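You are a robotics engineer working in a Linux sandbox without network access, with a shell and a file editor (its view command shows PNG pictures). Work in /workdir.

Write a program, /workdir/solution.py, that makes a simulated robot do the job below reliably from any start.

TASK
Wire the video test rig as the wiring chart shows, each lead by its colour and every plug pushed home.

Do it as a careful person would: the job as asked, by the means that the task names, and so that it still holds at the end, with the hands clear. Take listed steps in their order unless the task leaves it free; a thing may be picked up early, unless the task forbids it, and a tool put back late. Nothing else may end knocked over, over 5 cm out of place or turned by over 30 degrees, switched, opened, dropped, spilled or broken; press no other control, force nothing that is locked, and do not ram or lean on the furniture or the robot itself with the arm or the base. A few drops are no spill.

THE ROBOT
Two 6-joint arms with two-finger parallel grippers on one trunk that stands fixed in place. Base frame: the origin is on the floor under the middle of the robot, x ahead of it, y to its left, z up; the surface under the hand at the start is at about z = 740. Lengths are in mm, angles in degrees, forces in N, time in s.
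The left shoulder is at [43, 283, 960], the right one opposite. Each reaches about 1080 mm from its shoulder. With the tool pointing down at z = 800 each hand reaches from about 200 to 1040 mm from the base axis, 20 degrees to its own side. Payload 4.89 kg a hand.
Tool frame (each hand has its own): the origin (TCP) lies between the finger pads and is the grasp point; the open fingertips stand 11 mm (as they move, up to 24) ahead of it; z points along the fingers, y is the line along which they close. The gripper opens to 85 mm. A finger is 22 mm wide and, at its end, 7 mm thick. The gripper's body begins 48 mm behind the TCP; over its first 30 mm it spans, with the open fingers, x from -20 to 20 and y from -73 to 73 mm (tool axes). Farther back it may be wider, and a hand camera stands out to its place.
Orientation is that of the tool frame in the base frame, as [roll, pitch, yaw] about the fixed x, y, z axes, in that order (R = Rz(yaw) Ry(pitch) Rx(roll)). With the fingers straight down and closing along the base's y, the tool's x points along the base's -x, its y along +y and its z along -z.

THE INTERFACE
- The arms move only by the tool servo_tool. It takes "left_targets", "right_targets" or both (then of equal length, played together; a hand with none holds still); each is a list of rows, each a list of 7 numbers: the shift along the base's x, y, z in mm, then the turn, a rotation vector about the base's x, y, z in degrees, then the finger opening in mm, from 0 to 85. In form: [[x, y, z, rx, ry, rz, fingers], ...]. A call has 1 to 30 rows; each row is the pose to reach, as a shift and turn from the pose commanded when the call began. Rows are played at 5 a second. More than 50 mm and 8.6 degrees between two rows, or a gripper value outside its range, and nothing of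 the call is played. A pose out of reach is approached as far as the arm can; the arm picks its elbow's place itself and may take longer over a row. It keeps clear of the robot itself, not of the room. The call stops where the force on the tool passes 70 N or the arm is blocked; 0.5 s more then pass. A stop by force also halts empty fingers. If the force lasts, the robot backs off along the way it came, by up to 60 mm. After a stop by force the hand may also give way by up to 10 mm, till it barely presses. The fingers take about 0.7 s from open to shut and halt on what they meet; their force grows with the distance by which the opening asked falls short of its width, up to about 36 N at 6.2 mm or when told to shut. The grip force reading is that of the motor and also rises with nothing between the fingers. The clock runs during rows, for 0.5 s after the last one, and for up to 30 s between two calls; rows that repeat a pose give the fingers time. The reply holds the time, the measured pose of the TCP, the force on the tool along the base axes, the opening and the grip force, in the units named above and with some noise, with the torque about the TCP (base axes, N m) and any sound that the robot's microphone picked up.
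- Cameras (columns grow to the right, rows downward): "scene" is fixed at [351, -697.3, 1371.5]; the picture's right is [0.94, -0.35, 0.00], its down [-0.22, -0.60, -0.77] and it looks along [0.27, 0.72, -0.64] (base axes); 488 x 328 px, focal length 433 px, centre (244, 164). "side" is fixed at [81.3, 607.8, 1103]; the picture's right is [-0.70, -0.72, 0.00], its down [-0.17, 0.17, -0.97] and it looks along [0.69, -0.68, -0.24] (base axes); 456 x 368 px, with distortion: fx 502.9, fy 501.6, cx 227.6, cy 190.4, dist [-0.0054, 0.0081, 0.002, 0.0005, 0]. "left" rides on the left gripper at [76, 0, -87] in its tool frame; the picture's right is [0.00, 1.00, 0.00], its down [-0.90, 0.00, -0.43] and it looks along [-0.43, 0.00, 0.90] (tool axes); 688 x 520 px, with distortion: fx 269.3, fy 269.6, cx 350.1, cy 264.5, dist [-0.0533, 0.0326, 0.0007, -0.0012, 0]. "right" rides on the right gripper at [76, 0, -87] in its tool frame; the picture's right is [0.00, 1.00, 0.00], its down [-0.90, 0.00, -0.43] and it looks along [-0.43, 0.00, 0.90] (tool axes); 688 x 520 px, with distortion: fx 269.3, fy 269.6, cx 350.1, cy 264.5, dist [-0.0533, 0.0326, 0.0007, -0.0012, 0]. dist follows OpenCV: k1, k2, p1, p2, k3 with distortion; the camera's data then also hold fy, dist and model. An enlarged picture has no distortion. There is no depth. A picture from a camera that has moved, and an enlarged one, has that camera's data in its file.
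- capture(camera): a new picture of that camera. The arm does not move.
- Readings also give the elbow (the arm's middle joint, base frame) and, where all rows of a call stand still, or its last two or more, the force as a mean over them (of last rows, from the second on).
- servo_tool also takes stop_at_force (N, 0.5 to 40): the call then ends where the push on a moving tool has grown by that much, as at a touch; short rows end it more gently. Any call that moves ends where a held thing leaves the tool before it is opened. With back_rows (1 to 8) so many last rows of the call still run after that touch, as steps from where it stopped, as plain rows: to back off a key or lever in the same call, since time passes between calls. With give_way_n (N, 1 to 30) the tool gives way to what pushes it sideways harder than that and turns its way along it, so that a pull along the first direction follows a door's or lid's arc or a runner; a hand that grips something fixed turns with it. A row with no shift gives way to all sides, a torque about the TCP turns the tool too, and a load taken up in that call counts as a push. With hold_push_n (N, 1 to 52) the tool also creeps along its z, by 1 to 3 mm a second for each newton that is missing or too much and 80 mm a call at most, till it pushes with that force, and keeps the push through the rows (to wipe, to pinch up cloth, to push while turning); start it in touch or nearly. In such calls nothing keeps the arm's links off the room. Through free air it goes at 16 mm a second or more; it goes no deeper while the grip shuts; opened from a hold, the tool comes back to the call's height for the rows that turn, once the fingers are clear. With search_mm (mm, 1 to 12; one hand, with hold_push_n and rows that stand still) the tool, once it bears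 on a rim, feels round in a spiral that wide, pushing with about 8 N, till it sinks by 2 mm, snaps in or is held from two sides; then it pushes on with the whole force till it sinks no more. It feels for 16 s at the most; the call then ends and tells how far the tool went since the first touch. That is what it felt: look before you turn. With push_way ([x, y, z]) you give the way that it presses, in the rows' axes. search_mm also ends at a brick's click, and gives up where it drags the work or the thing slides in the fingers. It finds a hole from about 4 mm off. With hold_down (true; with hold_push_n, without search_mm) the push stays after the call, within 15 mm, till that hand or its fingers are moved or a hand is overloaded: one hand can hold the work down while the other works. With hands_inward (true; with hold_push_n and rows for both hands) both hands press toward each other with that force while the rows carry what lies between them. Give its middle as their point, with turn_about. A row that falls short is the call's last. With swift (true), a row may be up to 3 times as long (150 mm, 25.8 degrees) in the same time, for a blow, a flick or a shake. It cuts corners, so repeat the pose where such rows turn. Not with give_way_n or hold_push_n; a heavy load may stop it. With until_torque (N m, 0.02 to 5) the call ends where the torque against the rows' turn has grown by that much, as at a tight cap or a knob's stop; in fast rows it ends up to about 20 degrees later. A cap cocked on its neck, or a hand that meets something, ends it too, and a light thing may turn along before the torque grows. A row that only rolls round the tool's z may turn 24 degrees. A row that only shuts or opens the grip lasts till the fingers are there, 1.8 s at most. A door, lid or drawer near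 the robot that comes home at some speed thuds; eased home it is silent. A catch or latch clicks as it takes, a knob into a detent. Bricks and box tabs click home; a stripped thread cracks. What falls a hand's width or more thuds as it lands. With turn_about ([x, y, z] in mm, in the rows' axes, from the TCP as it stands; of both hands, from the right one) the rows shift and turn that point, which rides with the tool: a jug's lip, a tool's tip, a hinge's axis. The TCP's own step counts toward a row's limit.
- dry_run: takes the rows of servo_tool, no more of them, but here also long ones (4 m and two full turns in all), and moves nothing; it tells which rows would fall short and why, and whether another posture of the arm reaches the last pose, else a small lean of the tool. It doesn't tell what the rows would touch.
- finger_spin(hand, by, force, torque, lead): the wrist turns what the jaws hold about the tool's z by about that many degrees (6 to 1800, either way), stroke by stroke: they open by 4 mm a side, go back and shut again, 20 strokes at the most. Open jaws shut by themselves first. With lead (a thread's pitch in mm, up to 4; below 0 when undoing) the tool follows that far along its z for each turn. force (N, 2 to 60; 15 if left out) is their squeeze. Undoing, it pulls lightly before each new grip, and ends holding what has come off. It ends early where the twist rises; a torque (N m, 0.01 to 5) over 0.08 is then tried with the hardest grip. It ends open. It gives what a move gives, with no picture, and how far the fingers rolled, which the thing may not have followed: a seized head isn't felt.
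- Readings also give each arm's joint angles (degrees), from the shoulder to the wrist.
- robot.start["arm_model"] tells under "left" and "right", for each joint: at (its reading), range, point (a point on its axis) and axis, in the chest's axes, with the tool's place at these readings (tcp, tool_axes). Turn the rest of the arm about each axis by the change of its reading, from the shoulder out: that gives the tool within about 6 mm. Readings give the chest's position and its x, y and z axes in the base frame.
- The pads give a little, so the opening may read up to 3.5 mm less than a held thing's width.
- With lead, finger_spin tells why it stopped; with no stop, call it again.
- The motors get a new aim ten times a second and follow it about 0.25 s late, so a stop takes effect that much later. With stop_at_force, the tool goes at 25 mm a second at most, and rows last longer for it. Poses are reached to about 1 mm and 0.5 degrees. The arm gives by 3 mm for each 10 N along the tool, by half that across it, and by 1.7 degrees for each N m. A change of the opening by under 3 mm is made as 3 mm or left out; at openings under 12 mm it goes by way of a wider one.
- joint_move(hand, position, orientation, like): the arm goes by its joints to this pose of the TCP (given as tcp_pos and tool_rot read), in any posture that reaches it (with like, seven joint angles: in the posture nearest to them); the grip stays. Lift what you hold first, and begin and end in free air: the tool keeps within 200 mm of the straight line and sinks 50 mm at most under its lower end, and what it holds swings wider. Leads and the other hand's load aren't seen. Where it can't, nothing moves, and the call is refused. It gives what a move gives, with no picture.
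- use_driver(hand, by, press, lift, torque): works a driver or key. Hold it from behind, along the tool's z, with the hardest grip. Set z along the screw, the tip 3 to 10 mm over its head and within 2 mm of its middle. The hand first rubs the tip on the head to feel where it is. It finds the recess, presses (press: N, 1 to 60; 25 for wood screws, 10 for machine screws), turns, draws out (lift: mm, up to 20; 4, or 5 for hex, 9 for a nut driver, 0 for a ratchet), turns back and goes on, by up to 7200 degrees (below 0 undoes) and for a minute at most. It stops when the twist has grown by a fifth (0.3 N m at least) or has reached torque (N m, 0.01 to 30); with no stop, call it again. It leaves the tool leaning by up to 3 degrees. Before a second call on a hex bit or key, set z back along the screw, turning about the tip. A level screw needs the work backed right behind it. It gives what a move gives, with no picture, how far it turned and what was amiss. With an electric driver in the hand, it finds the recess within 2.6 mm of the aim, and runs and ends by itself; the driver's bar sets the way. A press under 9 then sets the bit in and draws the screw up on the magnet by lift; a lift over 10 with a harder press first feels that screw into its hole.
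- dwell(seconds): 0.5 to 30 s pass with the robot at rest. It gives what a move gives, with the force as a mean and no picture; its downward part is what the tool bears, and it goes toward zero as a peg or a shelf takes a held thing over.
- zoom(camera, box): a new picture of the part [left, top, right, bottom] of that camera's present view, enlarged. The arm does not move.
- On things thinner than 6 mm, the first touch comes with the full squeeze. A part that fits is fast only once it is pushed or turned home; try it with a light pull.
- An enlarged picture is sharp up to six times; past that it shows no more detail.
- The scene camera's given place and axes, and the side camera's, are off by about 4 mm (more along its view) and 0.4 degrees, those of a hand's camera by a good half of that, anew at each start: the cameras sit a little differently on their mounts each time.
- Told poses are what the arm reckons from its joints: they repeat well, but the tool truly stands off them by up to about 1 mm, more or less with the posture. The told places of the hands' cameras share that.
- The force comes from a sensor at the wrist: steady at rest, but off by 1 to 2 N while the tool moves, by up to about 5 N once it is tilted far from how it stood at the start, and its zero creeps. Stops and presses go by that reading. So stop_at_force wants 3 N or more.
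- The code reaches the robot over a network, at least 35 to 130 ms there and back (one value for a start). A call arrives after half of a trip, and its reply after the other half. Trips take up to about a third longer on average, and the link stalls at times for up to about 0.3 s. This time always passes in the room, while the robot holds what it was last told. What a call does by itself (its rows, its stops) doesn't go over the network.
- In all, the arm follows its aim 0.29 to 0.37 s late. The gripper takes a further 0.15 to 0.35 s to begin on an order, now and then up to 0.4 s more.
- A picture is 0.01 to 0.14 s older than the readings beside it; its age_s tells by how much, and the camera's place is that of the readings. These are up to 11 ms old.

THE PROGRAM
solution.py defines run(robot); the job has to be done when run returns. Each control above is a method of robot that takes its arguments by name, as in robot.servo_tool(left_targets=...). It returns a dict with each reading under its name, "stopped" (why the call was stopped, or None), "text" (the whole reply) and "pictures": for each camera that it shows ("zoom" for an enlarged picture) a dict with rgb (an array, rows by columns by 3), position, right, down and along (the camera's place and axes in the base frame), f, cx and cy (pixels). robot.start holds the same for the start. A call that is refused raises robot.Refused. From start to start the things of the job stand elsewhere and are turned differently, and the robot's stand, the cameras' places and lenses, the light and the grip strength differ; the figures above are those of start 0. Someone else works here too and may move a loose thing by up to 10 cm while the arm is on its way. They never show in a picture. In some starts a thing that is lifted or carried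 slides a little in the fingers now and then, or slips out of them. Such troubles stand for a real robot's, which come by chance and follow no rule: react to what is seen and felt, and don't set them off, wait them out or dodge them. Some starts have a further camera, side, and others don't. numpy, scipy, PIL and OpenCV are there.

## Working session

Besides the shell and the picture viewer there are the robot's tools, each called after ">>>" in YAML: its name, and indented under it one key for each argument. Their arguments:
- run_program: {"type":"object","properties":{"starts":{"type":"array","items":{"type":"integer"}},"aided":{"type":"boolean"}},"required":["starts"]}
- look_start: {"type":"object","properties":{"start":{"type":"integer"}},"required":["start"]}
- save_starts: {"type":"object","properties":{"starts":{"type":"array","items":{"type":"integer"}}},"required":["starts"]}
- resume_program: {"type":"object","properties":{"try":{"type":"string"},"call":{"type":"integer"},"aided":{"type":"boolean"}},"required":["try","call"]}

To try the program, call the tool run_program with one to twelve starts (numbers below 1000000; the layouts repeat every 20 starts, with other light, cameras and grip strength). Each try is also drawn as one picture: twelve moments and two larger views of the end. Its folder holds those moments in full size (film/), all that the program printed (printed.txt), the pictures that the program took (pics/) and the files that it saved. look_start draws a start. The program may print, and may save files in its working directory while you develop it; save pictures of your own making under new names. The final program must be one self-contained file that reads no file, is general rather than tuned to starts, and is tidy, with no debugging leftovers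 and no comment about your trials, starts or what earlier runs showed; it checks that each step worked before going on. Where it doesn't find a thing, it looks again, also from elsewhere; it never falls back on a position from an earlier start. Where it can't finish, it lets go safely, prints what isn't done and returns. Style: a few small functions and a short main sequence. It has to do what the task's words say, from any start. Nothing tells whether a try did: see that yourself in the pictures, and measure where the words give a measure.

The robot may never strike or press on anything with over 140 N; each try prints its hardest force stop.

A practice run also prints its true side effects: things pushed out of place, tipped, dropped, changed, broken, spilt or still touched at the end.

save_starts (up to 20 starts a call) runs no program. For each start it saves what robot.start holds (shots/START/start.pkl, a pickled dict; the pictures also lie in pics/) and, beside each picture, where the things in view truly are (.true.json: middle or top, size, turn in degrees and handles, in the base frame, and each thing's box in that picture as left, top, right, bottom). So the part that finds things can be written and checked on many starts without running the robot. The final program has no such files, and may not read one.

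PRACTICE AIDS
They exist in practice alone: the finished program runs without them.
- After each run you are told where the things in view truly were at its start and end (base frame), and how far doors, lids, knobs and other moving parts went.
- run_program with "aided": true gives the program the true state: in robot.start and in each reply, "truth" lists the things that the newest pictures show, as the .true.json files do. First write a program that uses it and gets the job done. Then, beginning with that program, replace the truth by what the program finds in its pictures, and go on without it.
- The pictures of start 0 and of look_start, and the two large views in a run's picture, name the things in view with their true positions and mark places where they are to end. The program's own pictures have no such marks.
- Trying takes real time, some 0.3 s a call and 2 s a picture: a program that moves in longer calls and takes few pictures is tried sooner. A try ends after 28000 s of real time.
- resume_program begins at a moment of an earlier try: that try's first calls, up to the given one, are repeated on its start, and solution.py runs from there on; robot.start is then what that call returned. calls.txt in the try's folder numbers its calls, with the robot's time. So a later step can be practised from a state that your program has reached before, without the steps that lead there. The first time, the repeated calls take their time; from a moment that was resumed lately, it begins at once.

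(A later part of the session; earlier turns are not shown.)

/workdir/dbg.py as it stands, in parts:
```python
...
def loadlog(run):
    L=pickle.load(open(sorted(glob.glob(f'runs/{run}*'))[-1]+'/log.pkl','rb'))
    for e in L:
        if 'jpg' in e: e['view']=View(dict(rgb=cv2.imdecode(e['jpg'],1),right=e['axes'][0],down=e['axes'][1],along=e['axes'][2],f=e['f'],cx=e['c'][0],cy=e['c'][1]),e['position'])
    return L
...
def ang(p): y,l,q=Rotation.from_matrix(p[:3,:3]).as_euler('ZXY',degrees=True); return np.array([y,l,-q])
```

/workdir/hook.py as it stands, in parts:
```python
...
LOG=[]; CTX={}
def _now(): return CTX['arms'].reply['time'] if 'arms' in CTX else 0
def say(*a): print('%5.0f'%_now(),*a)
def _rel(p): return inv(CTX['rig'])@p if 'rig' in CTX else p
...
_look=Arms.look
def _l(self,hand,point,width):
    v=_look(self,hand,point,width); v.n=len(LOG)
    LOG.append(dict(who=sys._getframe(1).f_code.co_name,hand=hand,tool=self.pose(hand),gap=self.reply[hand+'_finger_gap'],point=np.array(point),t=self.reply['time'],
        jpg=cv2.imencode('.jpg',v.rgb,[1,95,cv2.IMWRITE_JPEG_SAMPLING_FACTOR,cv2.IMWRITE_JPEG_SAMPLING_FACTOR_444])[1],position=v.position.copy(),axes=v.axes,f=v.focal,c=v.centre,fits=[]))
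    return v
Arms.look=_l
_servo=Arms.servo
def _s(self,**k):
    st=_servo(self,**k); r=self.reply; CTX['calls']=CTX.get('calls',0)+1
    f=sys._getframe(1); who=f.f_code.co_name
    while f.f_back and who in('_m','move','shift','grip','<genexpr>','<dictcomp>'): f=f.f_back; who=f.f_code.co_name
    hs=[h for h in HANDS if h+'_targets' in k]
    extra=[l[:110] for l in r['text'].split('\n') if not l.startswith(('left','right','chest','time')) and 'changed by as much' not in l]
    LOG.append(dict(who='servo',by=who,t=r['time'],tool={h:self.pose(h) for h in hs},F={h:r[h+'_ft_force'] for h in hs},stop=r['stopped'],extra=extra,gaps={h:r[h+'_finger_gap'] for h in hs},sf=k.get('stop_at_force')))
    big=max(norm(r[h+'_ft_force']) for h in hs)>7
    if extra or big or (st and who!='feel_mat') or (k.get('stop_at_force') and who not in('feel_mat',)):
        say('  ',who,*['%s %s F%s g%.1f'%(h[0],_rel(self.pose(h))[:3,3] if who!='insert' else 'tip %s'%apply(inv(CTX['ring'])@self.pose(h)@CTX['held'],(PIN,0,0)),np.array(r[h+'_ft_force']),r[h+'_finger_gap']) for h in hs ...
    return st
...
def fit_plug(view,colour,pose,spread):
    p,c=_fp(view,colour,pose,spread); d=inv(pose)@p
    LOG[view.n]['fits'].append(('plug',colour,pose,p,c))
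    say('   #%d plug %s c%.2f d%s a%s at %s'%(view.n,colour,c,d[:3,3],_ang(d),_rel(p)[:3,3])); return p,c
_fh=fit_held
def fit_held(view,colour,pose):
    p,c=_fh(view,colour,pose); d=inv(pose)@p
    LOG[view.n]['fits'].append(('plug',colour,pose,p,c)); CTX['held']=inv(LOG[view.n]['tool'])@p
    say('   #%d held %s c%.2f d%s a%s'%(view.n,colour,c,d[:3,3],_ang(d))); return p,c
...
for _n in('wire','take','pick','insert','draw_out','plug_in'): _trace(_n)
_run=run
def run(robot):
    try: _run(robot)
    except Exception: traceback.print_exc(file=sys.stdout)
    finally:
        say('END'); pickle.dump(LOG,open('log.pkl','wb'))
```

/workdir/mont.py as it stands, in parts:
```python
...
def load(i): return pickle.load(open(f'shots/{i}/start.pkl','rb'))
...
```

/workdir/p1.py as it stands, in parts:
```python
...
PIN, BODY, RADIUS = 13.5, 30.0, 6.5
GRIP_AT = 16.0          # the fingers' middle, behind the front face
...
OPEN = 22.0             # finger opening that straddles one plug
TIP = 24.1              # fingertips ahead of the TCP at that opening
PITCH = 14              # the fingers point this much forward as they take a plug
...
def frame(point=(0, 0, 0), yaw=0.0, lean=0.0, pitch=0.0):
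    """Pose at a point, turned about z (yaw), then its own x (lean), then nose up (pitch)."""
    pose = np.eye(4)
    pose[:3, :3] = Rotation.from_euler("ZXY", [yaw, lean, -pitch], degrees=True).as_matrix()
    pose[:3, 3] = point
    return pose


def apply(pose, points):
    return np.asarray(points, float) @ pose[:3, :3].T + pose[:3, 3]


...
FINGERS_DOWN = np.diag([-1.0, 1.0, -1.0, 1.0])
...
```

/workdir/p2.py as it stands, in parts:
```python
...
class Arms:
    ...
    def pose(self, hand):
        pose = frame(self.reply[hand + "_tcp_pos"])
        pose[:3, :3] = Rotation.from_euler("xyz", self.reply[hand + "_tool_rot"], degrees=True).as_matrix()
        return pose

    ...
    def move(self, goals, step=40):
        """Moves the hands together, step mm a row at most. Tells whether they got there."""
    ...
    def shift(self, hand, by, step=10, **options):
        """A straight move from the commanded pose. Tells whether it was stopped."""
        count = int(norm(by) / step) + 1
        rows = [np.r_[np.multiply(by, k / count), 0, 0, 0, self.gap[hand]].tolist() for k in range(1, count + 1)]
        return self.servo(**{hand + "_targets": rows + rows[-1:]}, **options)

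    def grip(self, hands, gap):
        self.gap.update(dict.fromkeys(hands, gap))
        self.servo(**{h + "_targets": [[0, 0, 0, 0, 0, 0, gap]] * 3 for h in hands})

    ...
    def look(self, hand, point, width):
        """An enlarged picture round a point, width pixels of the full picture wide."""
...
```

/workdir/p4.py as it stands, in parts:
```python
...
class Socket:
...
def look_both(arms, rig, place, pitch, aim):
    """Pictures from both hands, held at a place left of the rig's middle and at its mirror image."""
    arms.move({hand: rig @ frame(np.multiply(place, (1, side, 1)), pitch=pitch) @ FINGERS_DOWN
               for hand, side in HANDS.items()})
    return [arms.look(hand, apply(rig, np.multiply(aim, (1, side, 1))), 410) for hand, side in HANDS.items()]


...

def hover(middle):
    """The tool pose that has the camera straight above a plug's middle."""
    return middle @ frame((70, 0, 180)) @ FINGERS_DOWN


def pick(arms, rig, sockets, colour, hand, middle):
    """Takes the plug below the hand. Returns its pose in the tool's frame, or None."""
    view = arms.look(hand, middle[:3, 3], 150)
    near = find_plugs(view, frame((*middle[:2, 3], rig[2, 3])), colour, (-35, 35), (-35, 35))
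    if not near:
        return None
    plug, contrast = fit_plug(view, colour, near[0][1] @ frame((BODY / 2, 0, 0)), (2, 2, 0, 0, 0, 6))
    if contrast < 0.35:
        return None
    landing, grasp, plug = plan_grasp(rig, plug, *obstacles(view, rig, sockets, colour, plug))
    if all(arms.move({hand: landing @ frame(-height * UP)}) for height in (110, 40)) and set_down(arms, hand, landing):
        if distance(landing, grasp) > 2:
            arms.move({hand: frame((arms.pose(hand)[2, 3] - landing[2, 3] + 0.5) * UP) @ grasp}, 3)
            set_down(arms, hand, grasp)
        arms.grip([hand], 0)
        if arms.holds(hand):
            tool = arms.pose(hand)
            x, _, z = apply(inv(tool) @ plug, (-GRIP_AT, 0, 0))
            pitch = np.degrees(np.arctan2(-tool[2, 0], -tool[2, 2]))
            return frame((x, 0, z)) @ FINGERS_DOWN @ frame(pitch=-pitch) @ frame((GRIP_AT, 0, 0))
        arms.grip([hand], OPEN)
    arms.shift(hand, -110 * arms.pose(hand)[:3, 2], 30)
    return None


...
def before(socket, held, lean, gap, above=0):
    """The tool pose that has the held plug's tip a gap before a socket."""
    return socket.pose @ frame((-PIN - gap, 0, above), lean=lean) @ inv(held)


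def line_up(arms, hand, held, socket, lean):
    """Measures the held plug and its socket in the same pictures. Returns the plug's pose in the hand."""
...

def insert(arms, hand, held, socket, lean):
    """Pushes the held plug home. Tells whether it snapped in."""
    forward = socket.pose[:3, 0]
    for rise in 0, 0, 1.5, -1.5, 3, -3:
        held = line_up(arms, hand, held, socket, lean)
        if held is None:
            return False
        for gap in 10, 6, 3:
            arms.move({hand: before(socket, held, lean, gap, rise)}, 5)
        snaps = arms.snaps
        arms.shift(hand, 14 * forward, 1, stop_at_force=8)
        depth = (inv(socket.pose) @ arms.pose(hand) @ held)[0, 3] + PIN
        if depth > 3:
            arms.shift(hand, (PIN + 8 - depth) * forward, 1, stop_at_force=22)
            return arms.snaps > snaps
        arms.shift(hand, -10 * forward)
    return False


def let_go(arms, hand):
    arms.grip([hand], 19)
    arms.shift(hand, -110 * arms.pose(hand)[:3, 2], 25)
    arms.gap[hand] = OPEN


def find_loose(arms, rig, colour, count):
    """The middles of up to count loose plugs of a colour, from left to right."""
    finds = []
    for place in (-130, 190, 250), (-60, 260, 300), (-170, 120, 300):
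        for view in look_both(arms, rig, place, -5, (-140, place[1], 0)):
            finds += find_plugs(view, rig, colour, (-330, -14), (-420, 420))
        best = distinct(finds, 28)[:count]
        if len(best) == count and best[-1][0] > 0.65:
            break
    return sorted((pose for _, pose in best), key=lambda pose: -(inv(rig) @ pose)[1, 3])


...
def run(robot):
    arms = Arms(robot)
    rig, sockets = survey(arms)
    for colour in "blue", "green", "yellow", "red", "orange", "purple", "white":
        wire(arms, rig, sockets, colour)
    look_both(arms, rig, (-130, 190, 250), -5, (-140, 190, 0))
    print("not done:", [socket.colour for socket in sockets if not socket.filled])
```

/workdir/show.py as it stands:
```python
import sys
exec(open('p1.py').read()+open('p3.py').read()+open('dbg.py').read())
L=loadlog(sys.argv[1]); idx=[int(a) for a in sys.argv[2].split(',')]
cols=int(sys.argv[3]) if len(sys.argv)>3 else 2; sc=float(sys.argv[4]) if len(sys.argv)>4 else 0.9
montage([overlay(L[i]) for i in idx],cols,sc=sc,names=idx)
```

```bash
cd /workdir && cp solution.py sol_v1.py
python - <<'E'
s=open('hook.py').read()
s=s.replace("def say(*a): print('%5.0f'%_now(),*a)","TRACE=open('trace.txt','w') if __name__!='solution' else sys.stdout\ndef say(*a): print('%5.0f'%_now(),*a,file=TRACE,flush=True)")
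s=s.replace("'STOP '+str(r['stopped'])[:50] if st else ''","('STOP' if 'the force on the tool' in r['stopped'] and k.get('stop_at_force') else 'STOP! '+r['stopped'][:200]) if st else ''")
open('hook.py','w').write(s)
E
for d in runs/014_*; do echo "== $d"; sed 's/STOP stopped in row [0-9]* ([a-z]* hand): the force on the to*/STOP/; s/STOP stopped in row [0-9]* ([a-z]* hand): the force on the t/STOP/' $d/printed.txt | grep -E -- "->|SHORT|stopped|draw_out [lr]|plug_in [lr]|let_go|take [lr]|pick [lr] |line_up [lr]|look_both [lr]" | cut -c1-170 | head -12; done
```

```text
== runs/014_start20
== runs/014_start21
== runs/014_start22
== runs/014_start23
== runs/014_start24
== runs/014_start25
== runs/014_start26
== runs/014_start27
  450   -> pick None
  523   -> insert False
  539   -> pick None
  554   -> pick None
  612   -> insert False
  647   -> pick None
  661   -> pick None
  675   -> pick None
== runs/014_start28
== runs/014_start29
  209    draw_out l [-196.6  141.7  111.6] F[ 0.2  0.6 -0.3] g12.7 r [-194.2 -305.9  110.9] F[ 0.7  0.1 -0.4] g0.0 STOP stopped in row 6 (right hand): the held thing left
  209    MOVE SHORT in draw_out {'left': array([-0.3,  0. ,  0.2]), 'right': array([ 0.1,  0.3, -0.4])}
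  516   -> pick None
== runs/014_start30
  370    MOVE SHORT in take {'left': array([ -9. , -21.4,  21.9]), 'right': array([-75.1,  38.2,  25.2])}
  506    MOVE SHORT in plug_in {'right': array([ -3.4,  46.5, -30.1])}
== runs/014_start31
```

```bash
cd /workdir && cat > stats.py <<'E'
import sys,glob
exec(open('p1.py').read()+open('p3.py').read()+open('dbg.py').read())
for d in sorted(glob.glob(f'runs/{sys.argv[1]}*')):
    L=pickle.load(open(d+'/log.pkl','rb')); out=[]; cs=[]
    for i,e in enumerate(L):
        for k,c,p0,p,con in e.get('fits',[]):
            if k=='plug' and e['who']!='pick':
                dd=inv(p0)@p; cs.append(con)
                a=ang(dd)
                if abs(dd[0,3])>2.2 or abs(a[2])>4 or con<0.3: out.append('#%d %s%s c%.2f d%s p%.0f'%(i,e['hand'][0],c[0],con,np.round(dd[[0,2],3],1),a[2]))
    print(d[5:],'n',len(cs),'; '.join(out))
E
python stats.py 014
```

```text
014_start20 n 14 #39 rb c0.46 d[-2.2 -1.7] p2; #51 lb c0.41 d[-2.3 -2.8] p-0; #92 rg c0.46 d[ 0.5 -2.3] p4; #217 ro c0.47 d[ 0.4 -1.6] p8
014_start21 n 15 #39 rb c0.45 d[-2.5 -2.2] p-1
014_start22 n 19 #220 lo c0.28 d[ 1.  -2.2] p0; #314 rw c0.29 d[ 1.2 -3.2] p0
014_start23 n 16 #211 lo c0.29 d[-0.7 -1.7] p1
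014_start24 n 14 #39 rb c0.30 d[-3.5 -2.4] p-1; #205 lo c0.28 d[ 0.9 -2.7] p-0; #258 lp c0.29 d[ 1.7 -3.4] p-0
014_start25 n 14 #39 rb c0.31 d[-3.2 -2.2] p-1
014_start26 n 15 #39 rb c0.41 d[-2.9 -2. ] p-0
014_start27 n 18 #38 rb c0.34 d[-2.7 -1.1] p-0; #210 lo c0.27 d[ 1.7 -2.5] p-0; #324 lw c0.28 d[ 1.6 -2.5] p-0; #327 lw c0.40 d[ 3.7 -2.2] p5
014_start28 n 14 #39 rb c0.28 d[-2.3 -2.4] p-1; #133 ly c0.48 d[ 0.8 -1.5] p7; #162 rr c0.27 d[ 0.7 -2.6] p0; #205 lo c0.28 d[ 1.4 -2.4] p2; #287 lw c0.26 d[ 1.  -2.6] p0
014_start29 n 17 #51 lb c0.40 d[-2.6 -2.4] p-0; #344 rw c0.30 d[ 1.2 -2. ] p0
014_start30 n 16 #232 ro c0.48 d[ 1.4 -2.3] p4
014_start31 n 18 #92 rg c0.41 d[ 0.9 -3. ] p4; #139 ly c0.36 d[ 2.3 -2.6] p0; #183 lr c0.40 d[ 2.3 -2.9] p0; #299 lw c0.29 d[ 1.6 -2.4] p1
```

```bash
cd /workdir && cat > tr.sh <<'E'
# usage: sh tr.sh RUNDIRPREFIX from to
d=$(ls -d runs/$1* | tail -1); f=$d/trace.txt; [ -f $f ] || f=$d/printed.txt
awk -v a=$2 -v b=$3 '$1>=a && $1<=b' $f | sed 's/STOP stopped in row [0-9]* ([a-z]* hand): the force on the to*/STOP/' | cut -c1-${4:-170}
E
sh tr.sh 014_start27 425 527; echo; sh tr.sh 014_start29 195 300
```

```text
  426    insert r tip [ 9.3  0.3 -0.7] F[-5.1  0.1 -1.4] g12.9 
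  429    insert r tip [15.8  0.1 -0.7] F[-20.1  -4.6   0.9] g12.9  heard: snap
  434 wire purple
  434 take
  440 pick purple left
  440    #238 plug purple c0.44 d[-2.   0.3 -0. ] a[-1.8  0.  -0. ] at [-98.4 293.    6.5]
  440    plan [-20.9   0. ] [ 0. 14.] clear 11.8 cords 5.0 | [-20.9   0. ] [ 0. 14.] clear 11.8 cords 5.0 |
  448    set_down l [-98.2 271.   31.8] F[ 0.6 -0.6  1.5] g21.6 STOP
  450   -> pick None
  450 take
  458 pick purple left
  458    #247 plug purple c0.46 d[-1.2  0.9 -0. ] a[ 4.3  0.  -0. ] at [-93.6 295.3   6.5]
  458    plan [-20.9   0. ] [ 0. 14.] clear 10.0 cords 4.9 | [-20.9   0. ] [ 0. 14.] clear 10.0 cords 4.9 |
  466    set_down l [-95.2 274.9  25.7] F[ 0.6 -0.9  0.9] g22.1 STOP
  468 pick purple right
  468    #252 plug purple c0.57 d[-1.1 -0.4 -0. ] a[-1.2 -0.  -0. ] at [-101.2 -192.9    6.5]
  468    plan [-20.9  -0. ] [ 0. 14.] clear 11.8 cords 99.0 | [-20.9  -0. ] [ 0. 14.] clear 11.8 cords 99.0 |
  476    set_down r [-100.8 -172.1   25.3] F[ 0.6 -0.4  0.9] g22.1 STOP
  478 draw_out
  482 plug_in
  490 insert right purple 0
  492    #263 held purple c0.44 d[ 0.8 -0.3 -2.8] a[-0.3 -0.   0.4]
  492    #264 ring c0.45 d[-0.1  0.2  0.3] at [   0.4 -296.3   40.3]
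  500    insert r tip [ 9.2 -0.3 -0.7] F[-4.3 -1.1  0. ] g12.9 
  504    insert r tip [16.2  0.1 -1.2] F[-23.5  -3.1   2.7] g12.9  heard: snap
  511 insert left purple -16
  513    #275 held purple c0.30 d[-0.9  0.  -1.2] a[ 0.1  0.  -3.8]
  513    #276 ring c0.51 d[1.1 0.6 0.8] at [   1.5 -184.4   40.8]
  520    insert l tip [ 3.   0.2 -0.5] F[ 0.4 -0.8 -0.9] g12.9 STOP
  523    insert l tip [ 6.9 -0.2 -0.3] F[-0.7 -0.3  0.6] g12.9 STOP
  523   -> insert False
  527 take

  195    set_down l [-196.2  141.6   26.4] F[-0.6  0.6  0. ] g22.0 STOP
  197 pick yellow right
  197    #110 plug yellow c0.57 d[-1.6  0.3 -0. ] a[-1.  0. -0.] at [-194.9 -327.4    6.5]
  197    plan [-20.9  -0. ] [ 0. 14.] clear 99.0 cords 99.0 | [-20.9  -0. ] [ 0. 14.] clear 99.0 cords 99.0 |
  205    set_down r [-194.4 -306.4   26.3] F[ 0.7 -0.2  0.2] g22.0 STOP
  207 draw_out
  209    draw_out l [-196.6  141.7  111.6] F[ 0.2  0.6 -0.3] g12.7 r [-194.2 -305.9  110.9] F[ 0.7  0.1 -0.4] g0.0 STOP stopped in row 6 (right hand): the held thing left
  209    MOVE SHORT in draw_out {'left': array([-0.3,  0. ,  0.2]), 'right': array([ 0.1,  0.3, -0.4])}
  210 plug_in
  223 insert left yellow 0
  225    #124 held yellow c0.47 d[-0.1 -0.3 -2.2] a[-0.2 -0.   0.4]
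  225    #125 ring c0.49 d[ 1.9 -0.2 -1.6] at [ 2.2 21.8 38.4]
  232    insert l tip [ 6.2 -0.3  0.9] F[-3.1  1.6  3.3] g12.7 STOP
  236    insert l tip [11.7 -0.8  0.4] F[-3.4  1.5  4.4] g12.7 STOP heard: snap
  239 take
  244 pick yellow right
  244    #137 plug yellow c0.57 d[-1.8 -0.4  0. ] a[-0.5  0.  -0. ] at [-226.4 -168.     6.5]
  244    plan [-20.9  -0. ] [ 0. 14.] clear 99.0 cords 3.5 | [-20.9  -0. ] [ 0. 14.] clear 99.0 cords 3.5 |
  253    set_down r [-229.7 -147.1   26.4] F[-0.1  0.1  3.3] g22.0 STOP
  256 plug_in
  262 insert right yellow 0
  264    #147 held yellow c0.43 d[ 2.  -0.  -1.9] a[-0.3  0.   3.4]
  264    #148 ring c0.57 d[-0.1  1.3 -0.3] at [  0.2 -44.2  39.7]
  265    #150 held yellow c0.45 d[ 0.3 -0.  -0.1] a[ 0.1 -0.   0.1]
  265    #151 ring c0.58 d[ 0.1  0.2 -0. ] at [  0.2 -44.   39.7]
  273    insert r tip [8.4 0.4 0.1] F[-0.1 -1.6  0.6] g12.7 STOP
  277    insert r tip [14.   0.5 -0.4] F[-0.9 -1.6 -0.2] g12.7 STOP heard: snap
  280 wire red
  280 take
  286 pick red left
  286    #163 plug red c0.57 d[-0.5 -0.1  0. ] a[-1.3 -0.   0. ] at [-134.2  174.5    6.5]
  286    plan [-20.9   0. ] [ 0. 14.] clear 43.5 cords 5.1 | [-20.9   0. ] [ 0. 14.] clear 43.5 cords 5.1 |
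  294    set_down l [-133.9  153.8   26.3] F[0.2 1.  0.3] g22.0 STOP
  295 pick red right
  295    #168 plug red c0.57 d[-0.6 -0.9 -0. ] a[-0.7 -0.   0. ] at [-133.1 -314.9    6.5]
  295    plan [-20.9   0. ] [ 0. 14.] clear 67.9 cords 99.0 | [-20.9   0. ] [ 0. 14.] clear 67.9 cords 99.0 |
```

View /workdir/runs/014_start20/film.png

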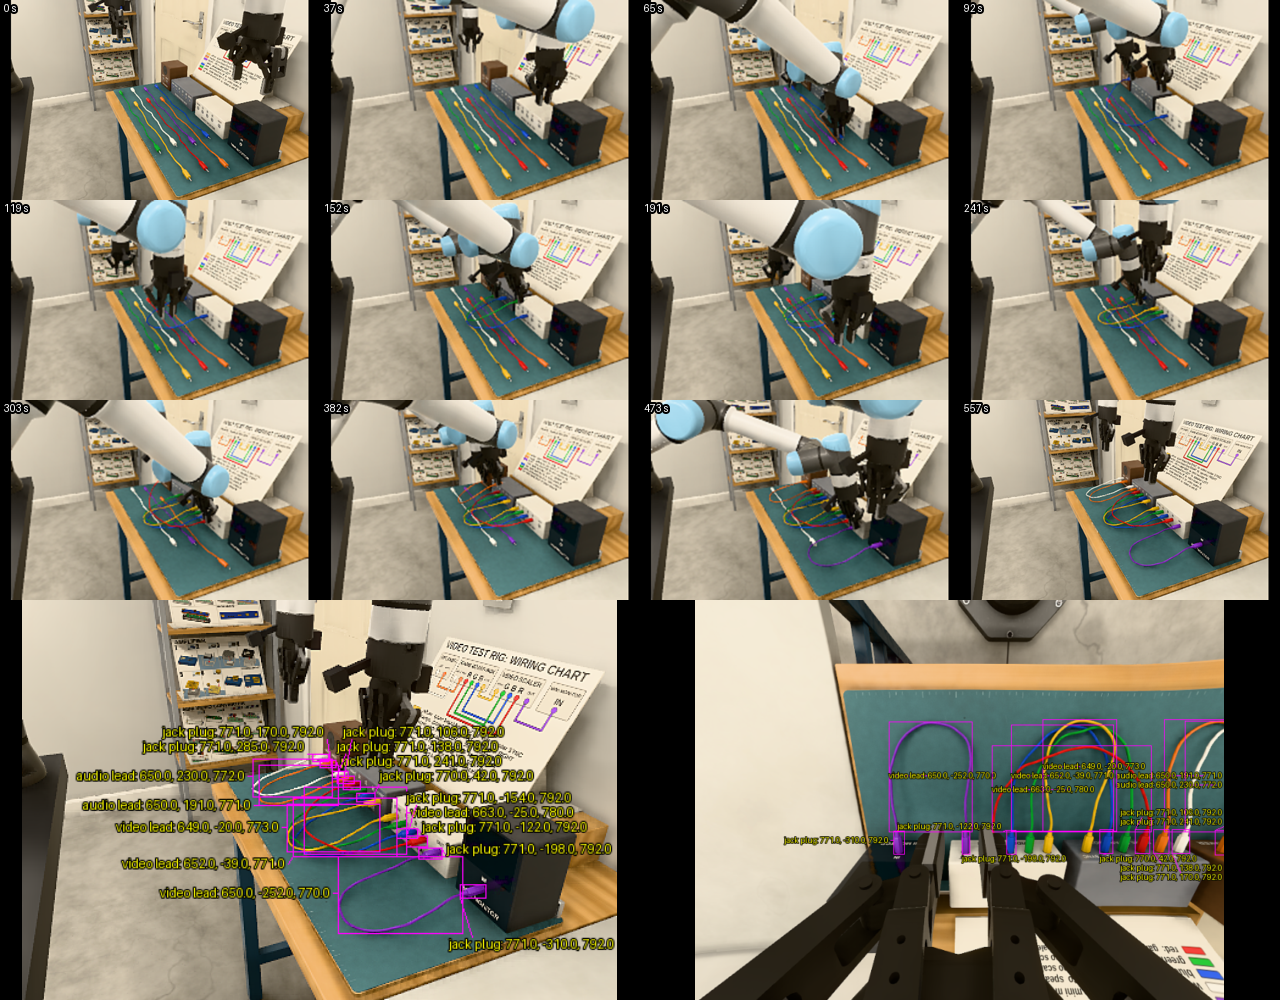

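```bash
cd /workdir && python show.py 014_start27 275,263,324,327,238,292 2 0.85
```

```text
(no output)
```

View /workdir/v/a.png

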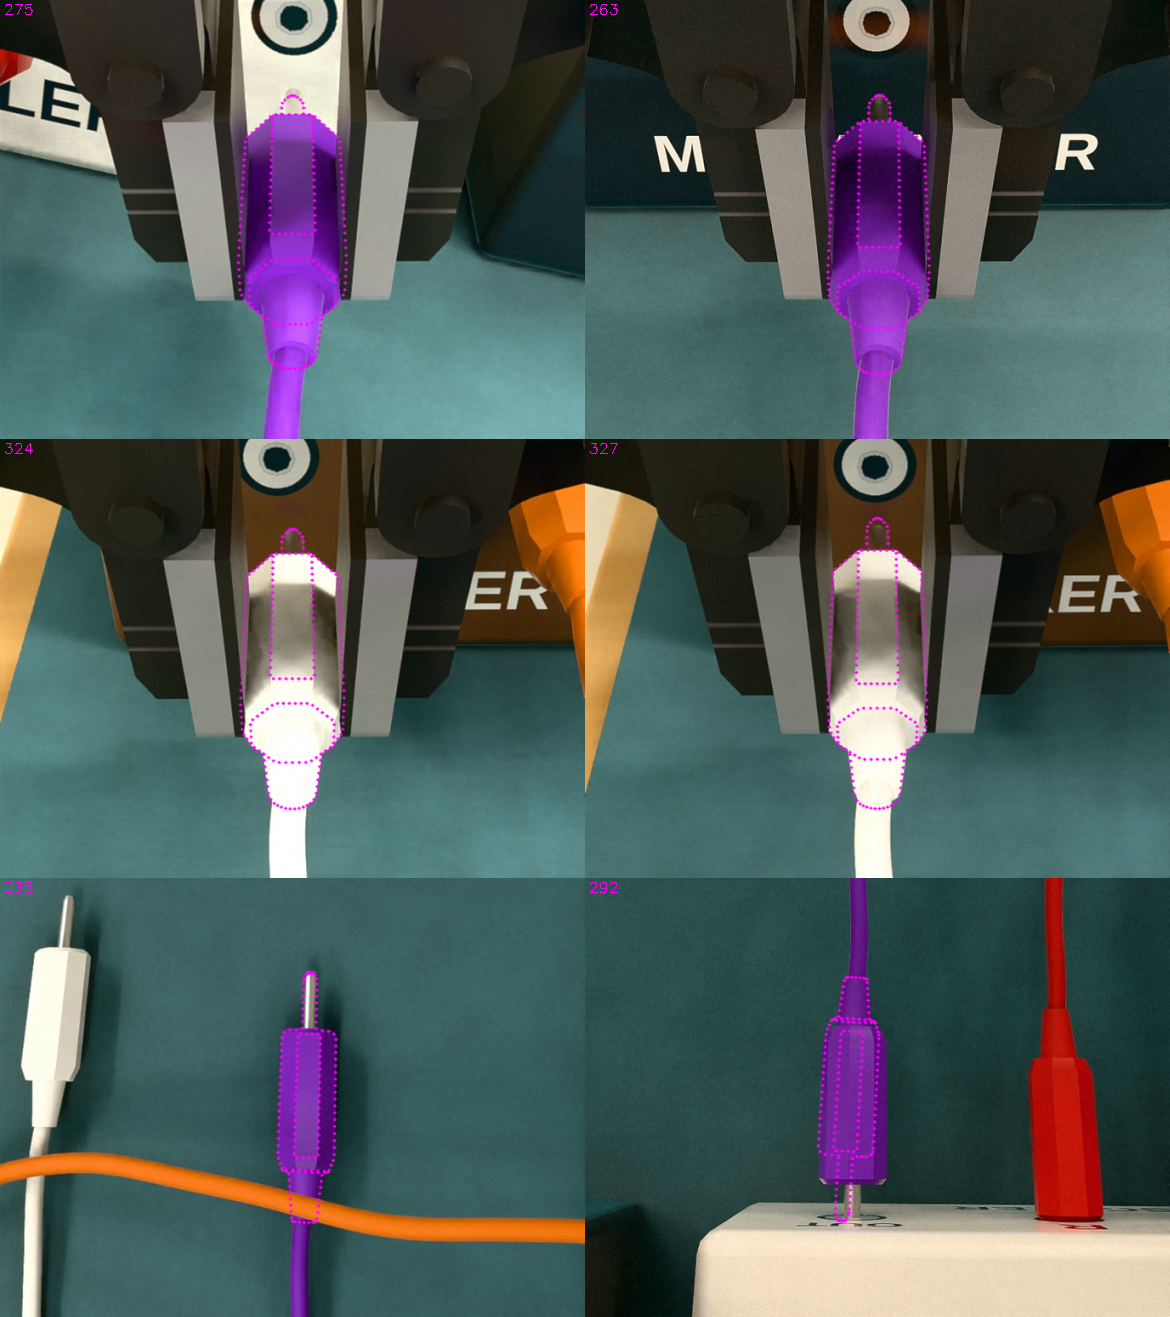

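```bash
cd /workdir && cat > stats2.py <<'E'
import sys,glob,re
import numpy as np
num=lambda s:[float(x) for x in s.split()]
for d in sorted(glob.glob(f'runs/{sys.argv[1]}*')):
    f=glob.glob(d+'/trace.txt') or [d+'/printed.txt']; out=[]; cur=''
    for l in open(f[0]):
        m=re.search(r'insert (left|right) (\w+)',l)
        if m: cur=m[1][0]+m[2][0]
        m=re.search(r'#(\d+) ring c([\d.]+) d\[(.*?)\]',l)
        if m and (np.abs(num(m[3])).max()>2 or float(m[2])<0.4): out.append('%s ring#%s c%s %s'%(cur,m[1],m[2],num(m[3])))
        m=re.search(r'^ *(\d+) +insert . tip \[(.*?)\]',l)
        if m and num(m[2])[0]<4: out.append('%s MISS t%s %s'%(cur,m[1],num(m[2])))
    print(d[5:],'; '.join(out))
E
python stats2.py 014; sh tr.sh 014_start30 365 385; sh tr.sh 014_start22 320 420 140 | grep -v "plan\|set_down"
```

```text
014_start20 
014_start21 lb MISS t104 [0.6, 0.1, -0.2]
014_start22 ly ring#143 c0.47 [0.1, 2.4, 0.6]
014_start23 
014_start24 
014_start25 
014_start26 
014_start27 lp MISS t520 [3.0, 0.2, -0.5]; lw ring#325 c0.46 [1.3, 2.2, 0.7]
014_start28 
014_start29 lw MISS t564 [-1.2, 0.1, 0.6]; lw MISS t572 [-0.4, -0.2, 1.0]
014_start30 rb MISS t87 [-1.7, -0.3, 0.9]; lb MISS t116 [-2.7, 0.3, 0.7]
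014_start31 rw ring#312 c0.49 [2.2, -0.6, 0.5]
  366 wire orange
  366 take
  370    MOVE SHORT in take {'left': array([ -9. , -21.4,  21.9]), 'right': array([-75.1,  38.2,  25.2])}
  370 pick orange left
  370    #202 plug orange c0.54 d[ 0.9  1.9 -0. ] a[3. 0. 0.] at [-70.3 160.5   6.5]
  370    plan [-11.   0.] [ 0. -0.] clear 5.0 cords 12.0 | [-21.4  16.4] [-3. 14.] clear 3.8 cords -0.3 |
  379    set_down l [-70.4 149.   24.1] F[ 0.1 -0.3  0.4] g22.0 STOP
  383    set_down l [-87.2 140.   26.4] F[0.1 0.2 1.5] g22.0 STOP
  385 pick orange right
  385    #209 plug orange c0.54 d[-1.8  0.1 -0. ] a[ 0.6 -0.   0. ] at [ -72.7 -328.7    6.5]
  385    plan [-20.9  -0. ] [ 0. 14.] clear 9.5 cords 99.0 | [-20.9  -0. ] [ 0. 14.] clear 9.5 cords 99.0 |
  324    insert r tip [ 9.1 -0.2 -0.6] F[-6.5  0.5  0.4] g12.8 
  328    insert r tip [15.2 -0.2 -1.3] F[-26.4  -0.3   4. ] g12.8  heard: snap
  335 insert left red 0
  337    #189 held red c0.43 d[ 0.9 -0.  -2.2] a[-0.3 -0.   0.5]
  337    #190 ring c0.52 d[0.3 0.2 0. ] at [  0.1 118.9  40. ]
  346    insert l tip [ 8.9  0.2 -0.5] F[-6.8  0.6  1. ] g12.8 
  349    insert l tip [15.4  0.1 -0.6] F[-3.4 -0.5  1. ] g12.8 STOP heard: snap
  353 wire orange
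  353 take
  358 pick orange left
  358    #202 plug orange c0.57 d[-0.9  0.5  0. ] a[-0.1  0.  -0. ] at [-71.5 160.6   6.5]
  372 pick orange right
  372    #209 plug orange c0.57 d[ 0.6 -1.   0. ] a[-3.8 -0.  -0. ] at [ -69.3 -329.6    6.5]
  383 draw_out
  387 plug_in
  394 insert left orange 0
  396    #220 held orange c0.28 d[ 1.  -0.1 -2.2] a[-0.3  0.   0.4]
  396    #221 ring c0.54 d[ 0.7  0.5 -0.6] at [  1.2 254.3  39.4]
  404    insert l tip [7.9 0.1 0.2] F[-1.1 -0.7  0.1] g13.3 STOP
  408    insert l tip [13.7 -0.2  0.1] F[-1.6 -0.1 -0.1] g13.3 STOP heard: snap
  415 insert right orange 0
  417    #232 held orange c0.45 d[ 0.9 -0.1 -2.9] a[-0.2 -0.   0.3]
  417    #233 ring c0.52 d[ 0.7 -0.4 -0.6] at [  0.7 150.3  39.4]
```

```bash
cd /workdir && python - <<'E'
s=open('p4.py').read()
i=s.index('def insert('); j=s.index('def let_go(')
s=s[:i]+'''def enter(arms, hand, held, socket, lean):
    """Puts the held plug's pin into the socket, feeling for the hole if need be. Tells whether it is in."""
    def inside():
        return (inv(socket.pose) @ arms.pose(hand) @ held)[0, 3] > 2.5 - PIN

    forward = socket.pose[:3, 0]
    for gap in 10, 6, 3:
        arms.move({hand: before(socket, held, lean, gap)}, 5)
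    arms.shift(hand, (PIN + 7) * forward, 1, stop_at_force=8)
    if not inside():
        arms.shift(hand, 0 * forward, hold_push_n=10, search_mm=4, push_way=forward.tolist())
    if inside():
        return True
    arms.shift(hand, -10 * forward)
    return False


def press_home(arms, hand, socket, lean):
    """Pushes the held plug on till it snaps in. One that jams is let go, to straighten, and taken anew."""
    snaps = arms.snaps
    for force in 22, 26, 30, 30:
        arms.shift(hand, 20 * socket.pose[:3, 0], 1, stop_at_force=force)
        if arms.snaps > snaps:
            return True
        arms.grip([hand], OPEN)
        gap = protrusion(arms.look(hand, apply(socket.pose, (-25, 0, 0)), 180), socket)
        if gap is None or gap < 1:
            return gap is not None
        arms.move({hand: before(socket, in_hand(PITCH), lean, gap - PIN)}, 5)
        arms.grip([hand], 0)
    return False


def insert(arms, hand, held, socket, lean):
    """Plugs the held plug in. Tells whether it is home."""
    snaps = arms.snaps
    for _ in range(3):
        held = line_up(arms, hand, held, socket, lean)
        if held is None:
            break
        if enter(arms, hand, held, socket, lean):
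            return arms.snaps > snaps or press_home(arms, hand, socket, lean)
    return False


'''+s[j:]
s=s.replace('''            x, _, z = apply(inv(tool) @ plug, (-GRIP_AT, 0, 0))
            pitch = np.degrees(np.arctan2(-tool[2, 0], -tool[2, 2]))
            return frame((x, 0, z)) @ FINGERS_DOWN @ frame(pitch=-pitch) @ frame((GRIP_AT, 0, 0))
''','''            x, _, z = apply(inv(tool) @ plug, (-GRIP_AT, 0, -2))
            return in_hand(np.degrees(np.arctan2(-tool[2, 0], -tool[2, 2])), x, z)
''')
s=s.replace('''def hover(middle):''','''def in_hand(pitch, x=0, z=TIP - RADIUS):
    """A plug's pose in the frame of a tool that took it with that pitch, at x and z of that frame."""
    return frame((x, 0, z)) @ FINGERS_DOWN @ frame(pitch=-pitch) @ frame((GRIP_AT, 0, 0))


def hover(middle):''')
s=s.replace("(70, 0, 180)","(70, 0, 190)").replace("for place in (-130, 190, 250), (-60, 260, 300)","for place in (-80, 190, 250), (-60, 260, 300)").replace("look_both(arms, rig, (-130, 190, 250), -5","look_both(arms, rig, (-80, 190, 250), -5")
open('p4.py','w').write(s)
s=open('p3.py').read()
s=s.replace('''def fit_held(''','''def protrusion(view, socket):
    """How far the plug in a socket stands short of home, or None where none is seen."""
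    plug, contrast = fit_plug(view, socket.colour, socket.pose @ frame((-4, 0, 0)), (4, 1, 0.3, 0, 0, 0))
    return -(inv(socket.pose) @ plug)[0, 3] if contrast > 0.25 else None


def fit_held(''')
open('p3.py','w').write(s)
s=open('hook.py').read()
s=s.replace('''def _l(self,hand,point,width):
    v=_look(self,hand,point,width); v.n=len(LOG)
''','''def _l(self,hand,point,width):
    zoom=self.robot.zoom; got={}
    class R:
        def zoom(_,**k): got.update(zoom(**k)); return got
    real=self.robot; self.robot=R()
    try: v=_look(self,hand,point,width)
    finally: self.robot=real
    v.n=len(LOG)
''').replace("fits=[]))","fits=[],truth=got.get('truth')))")
s=s.replace("if who!='insert' else","if who not in('enter','press_home') else").replace("or (k.get('stop_at_force') and","or k.get('search_mm') or (k.get('stop_at_force') and").replace("extra=[l[:110]","extra=[l[:200]")
s=s.replace("_run=run\n",'''FAULTS=set()
RNG=np.random.default_rng(1)
_en=enter
def enter(arms,hand,held,socket,lean):
    if 'aim' in FAULTS and RNG.random()<0.7:
        if RNG.random()<0.6:
            a=RNG.uniform(0,7); r=RNG.uniform(1.5,3.5); off=frame((0,r*np.cos(a),r*np.sin(a))); say('   FAULT aim',off[:3,3])
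        else:
            p=RNG.choice([-1,1])*RNG.uniform(6,12); off=frame((PIN,0,0))@frame(pitch=p)@frame((-PIN,0,0)); say('   FAULT pitch %.0f'%p)
        held=held@off
    return _en(arms,hand,held,socket,lean)
_run=run
''').replace("    try: _run(robot)","    global RNG; RNG=np.random.default_rng(int(robot.start['pictures']['left']['rgb'].sum())%100000)\n    try: _run(robot)")
open('hook.py','w').write(s)
E
cat > mk.sh <<'E'
cd /workdir && cat p1.py p2.py p3.py p4.py hook.py | sed "s/^FAULTS=set()/FAULTS='$*'.split()/" > solution.py && python -c "import solution"
E
sh mk.sh aim
python - <<'E'
exec(open('p1.py').read()+open('p3.py').read()+open('dbg.py').read())
L=loadlog('014_start27'); R=[e for e in L if e['who']=='rig'][0]
S=[Socket(p,c) for p,c in R['sockets']]
for i,k in (292,12),(302,12),(353,0),(360,0),(292,11),(353,1):
    p,c=fit_plug(L[i]['view'],S[k].colour,S[k].pose@frame((-4,0,0)),(4,1,.3,0,0,0)); print(i,k,(inv(S[k].pose)@p)[:3,3],round(c,2))
# held prior, nominal
e=L[263]; print(inv(e['tool'])@e['fits'][0][3])
E
```

```text
Traceback (most recent call last):
  File "<stdin>", line 3, in <module>
NameError: name 'Socket' is not defined
```

```bash
cd /workdir && cat > dev.py <<'E'
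exec(''.join(open(f).read() for f in('p1.py','p2.py','p3.py','p4.py','dbg.py')))
E
python - <<'E'
exec(open('dev.py').read())
L=loadlog('014_start27'); R=[e for e in L if e['who']=='rig'][0]
S=[Socket(p,c) for p,c in R['sockets']]
for i,k in (292,12),(302,12),(353,0),(360,0),(292,11),(353,1):
    p,c=fit_plug(L[i]['view'],S[k].colour,S[k].pose@frame((-4,0,0)),(4,1,.3,0,0,0)); print(i,k,(inv(S[k].pose)@p)[:3,3],round(c,2))
e=L[263]; print(inv(e['tool'])@e['fits'][0][3]); print(inv(e['tool'])@e['fits'][0][2]); print(in_hand(14))
E
```

```text
292 12 [-3.04  1.02  0.36] 0.42
302 12 [-3.47  1.24  0.21] 0.41
353 0 [-2.2   2.88 -0.1 ] 0.49
360 0 [-2.34  2.66 -0.13] 0.51
292 11 [ 3.69  0.77 -0.08] 0.48
353 1 [ 4.09  2.39 -0.03] 0.39
[[ -0.97  -0.01  -0.24 -15.57]
 [ -0.01   1.     0.    -0.31]
 [  0.24   0.    -0.97  26.61]
 [  0.     0.     0.     1.  ]]
[[ -0.97   0.    -0.24 -15.48]
 [ -0.     1.    -0.     0.  ]
 [  0.24  -0.    -0.97  23.69]
 [  0.     0.     0.     1.  ]]
[[ -0.97   0.    -0.24 -15.52]
 [  0.     1.     0.     0.  ]
 [  0.24   0.    -0.97  21.47]
 [  0.     0.     0.     1.  ]]
```

```bash
cd /workdir && sed -i 's/def in_hand(pitch, x=0, z=TIP - RADIUS)/def in_hand(pitch, x=0, z=TIP - 2)/' p4.py && sh mk.sh aim
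```

```text
(no output)
```

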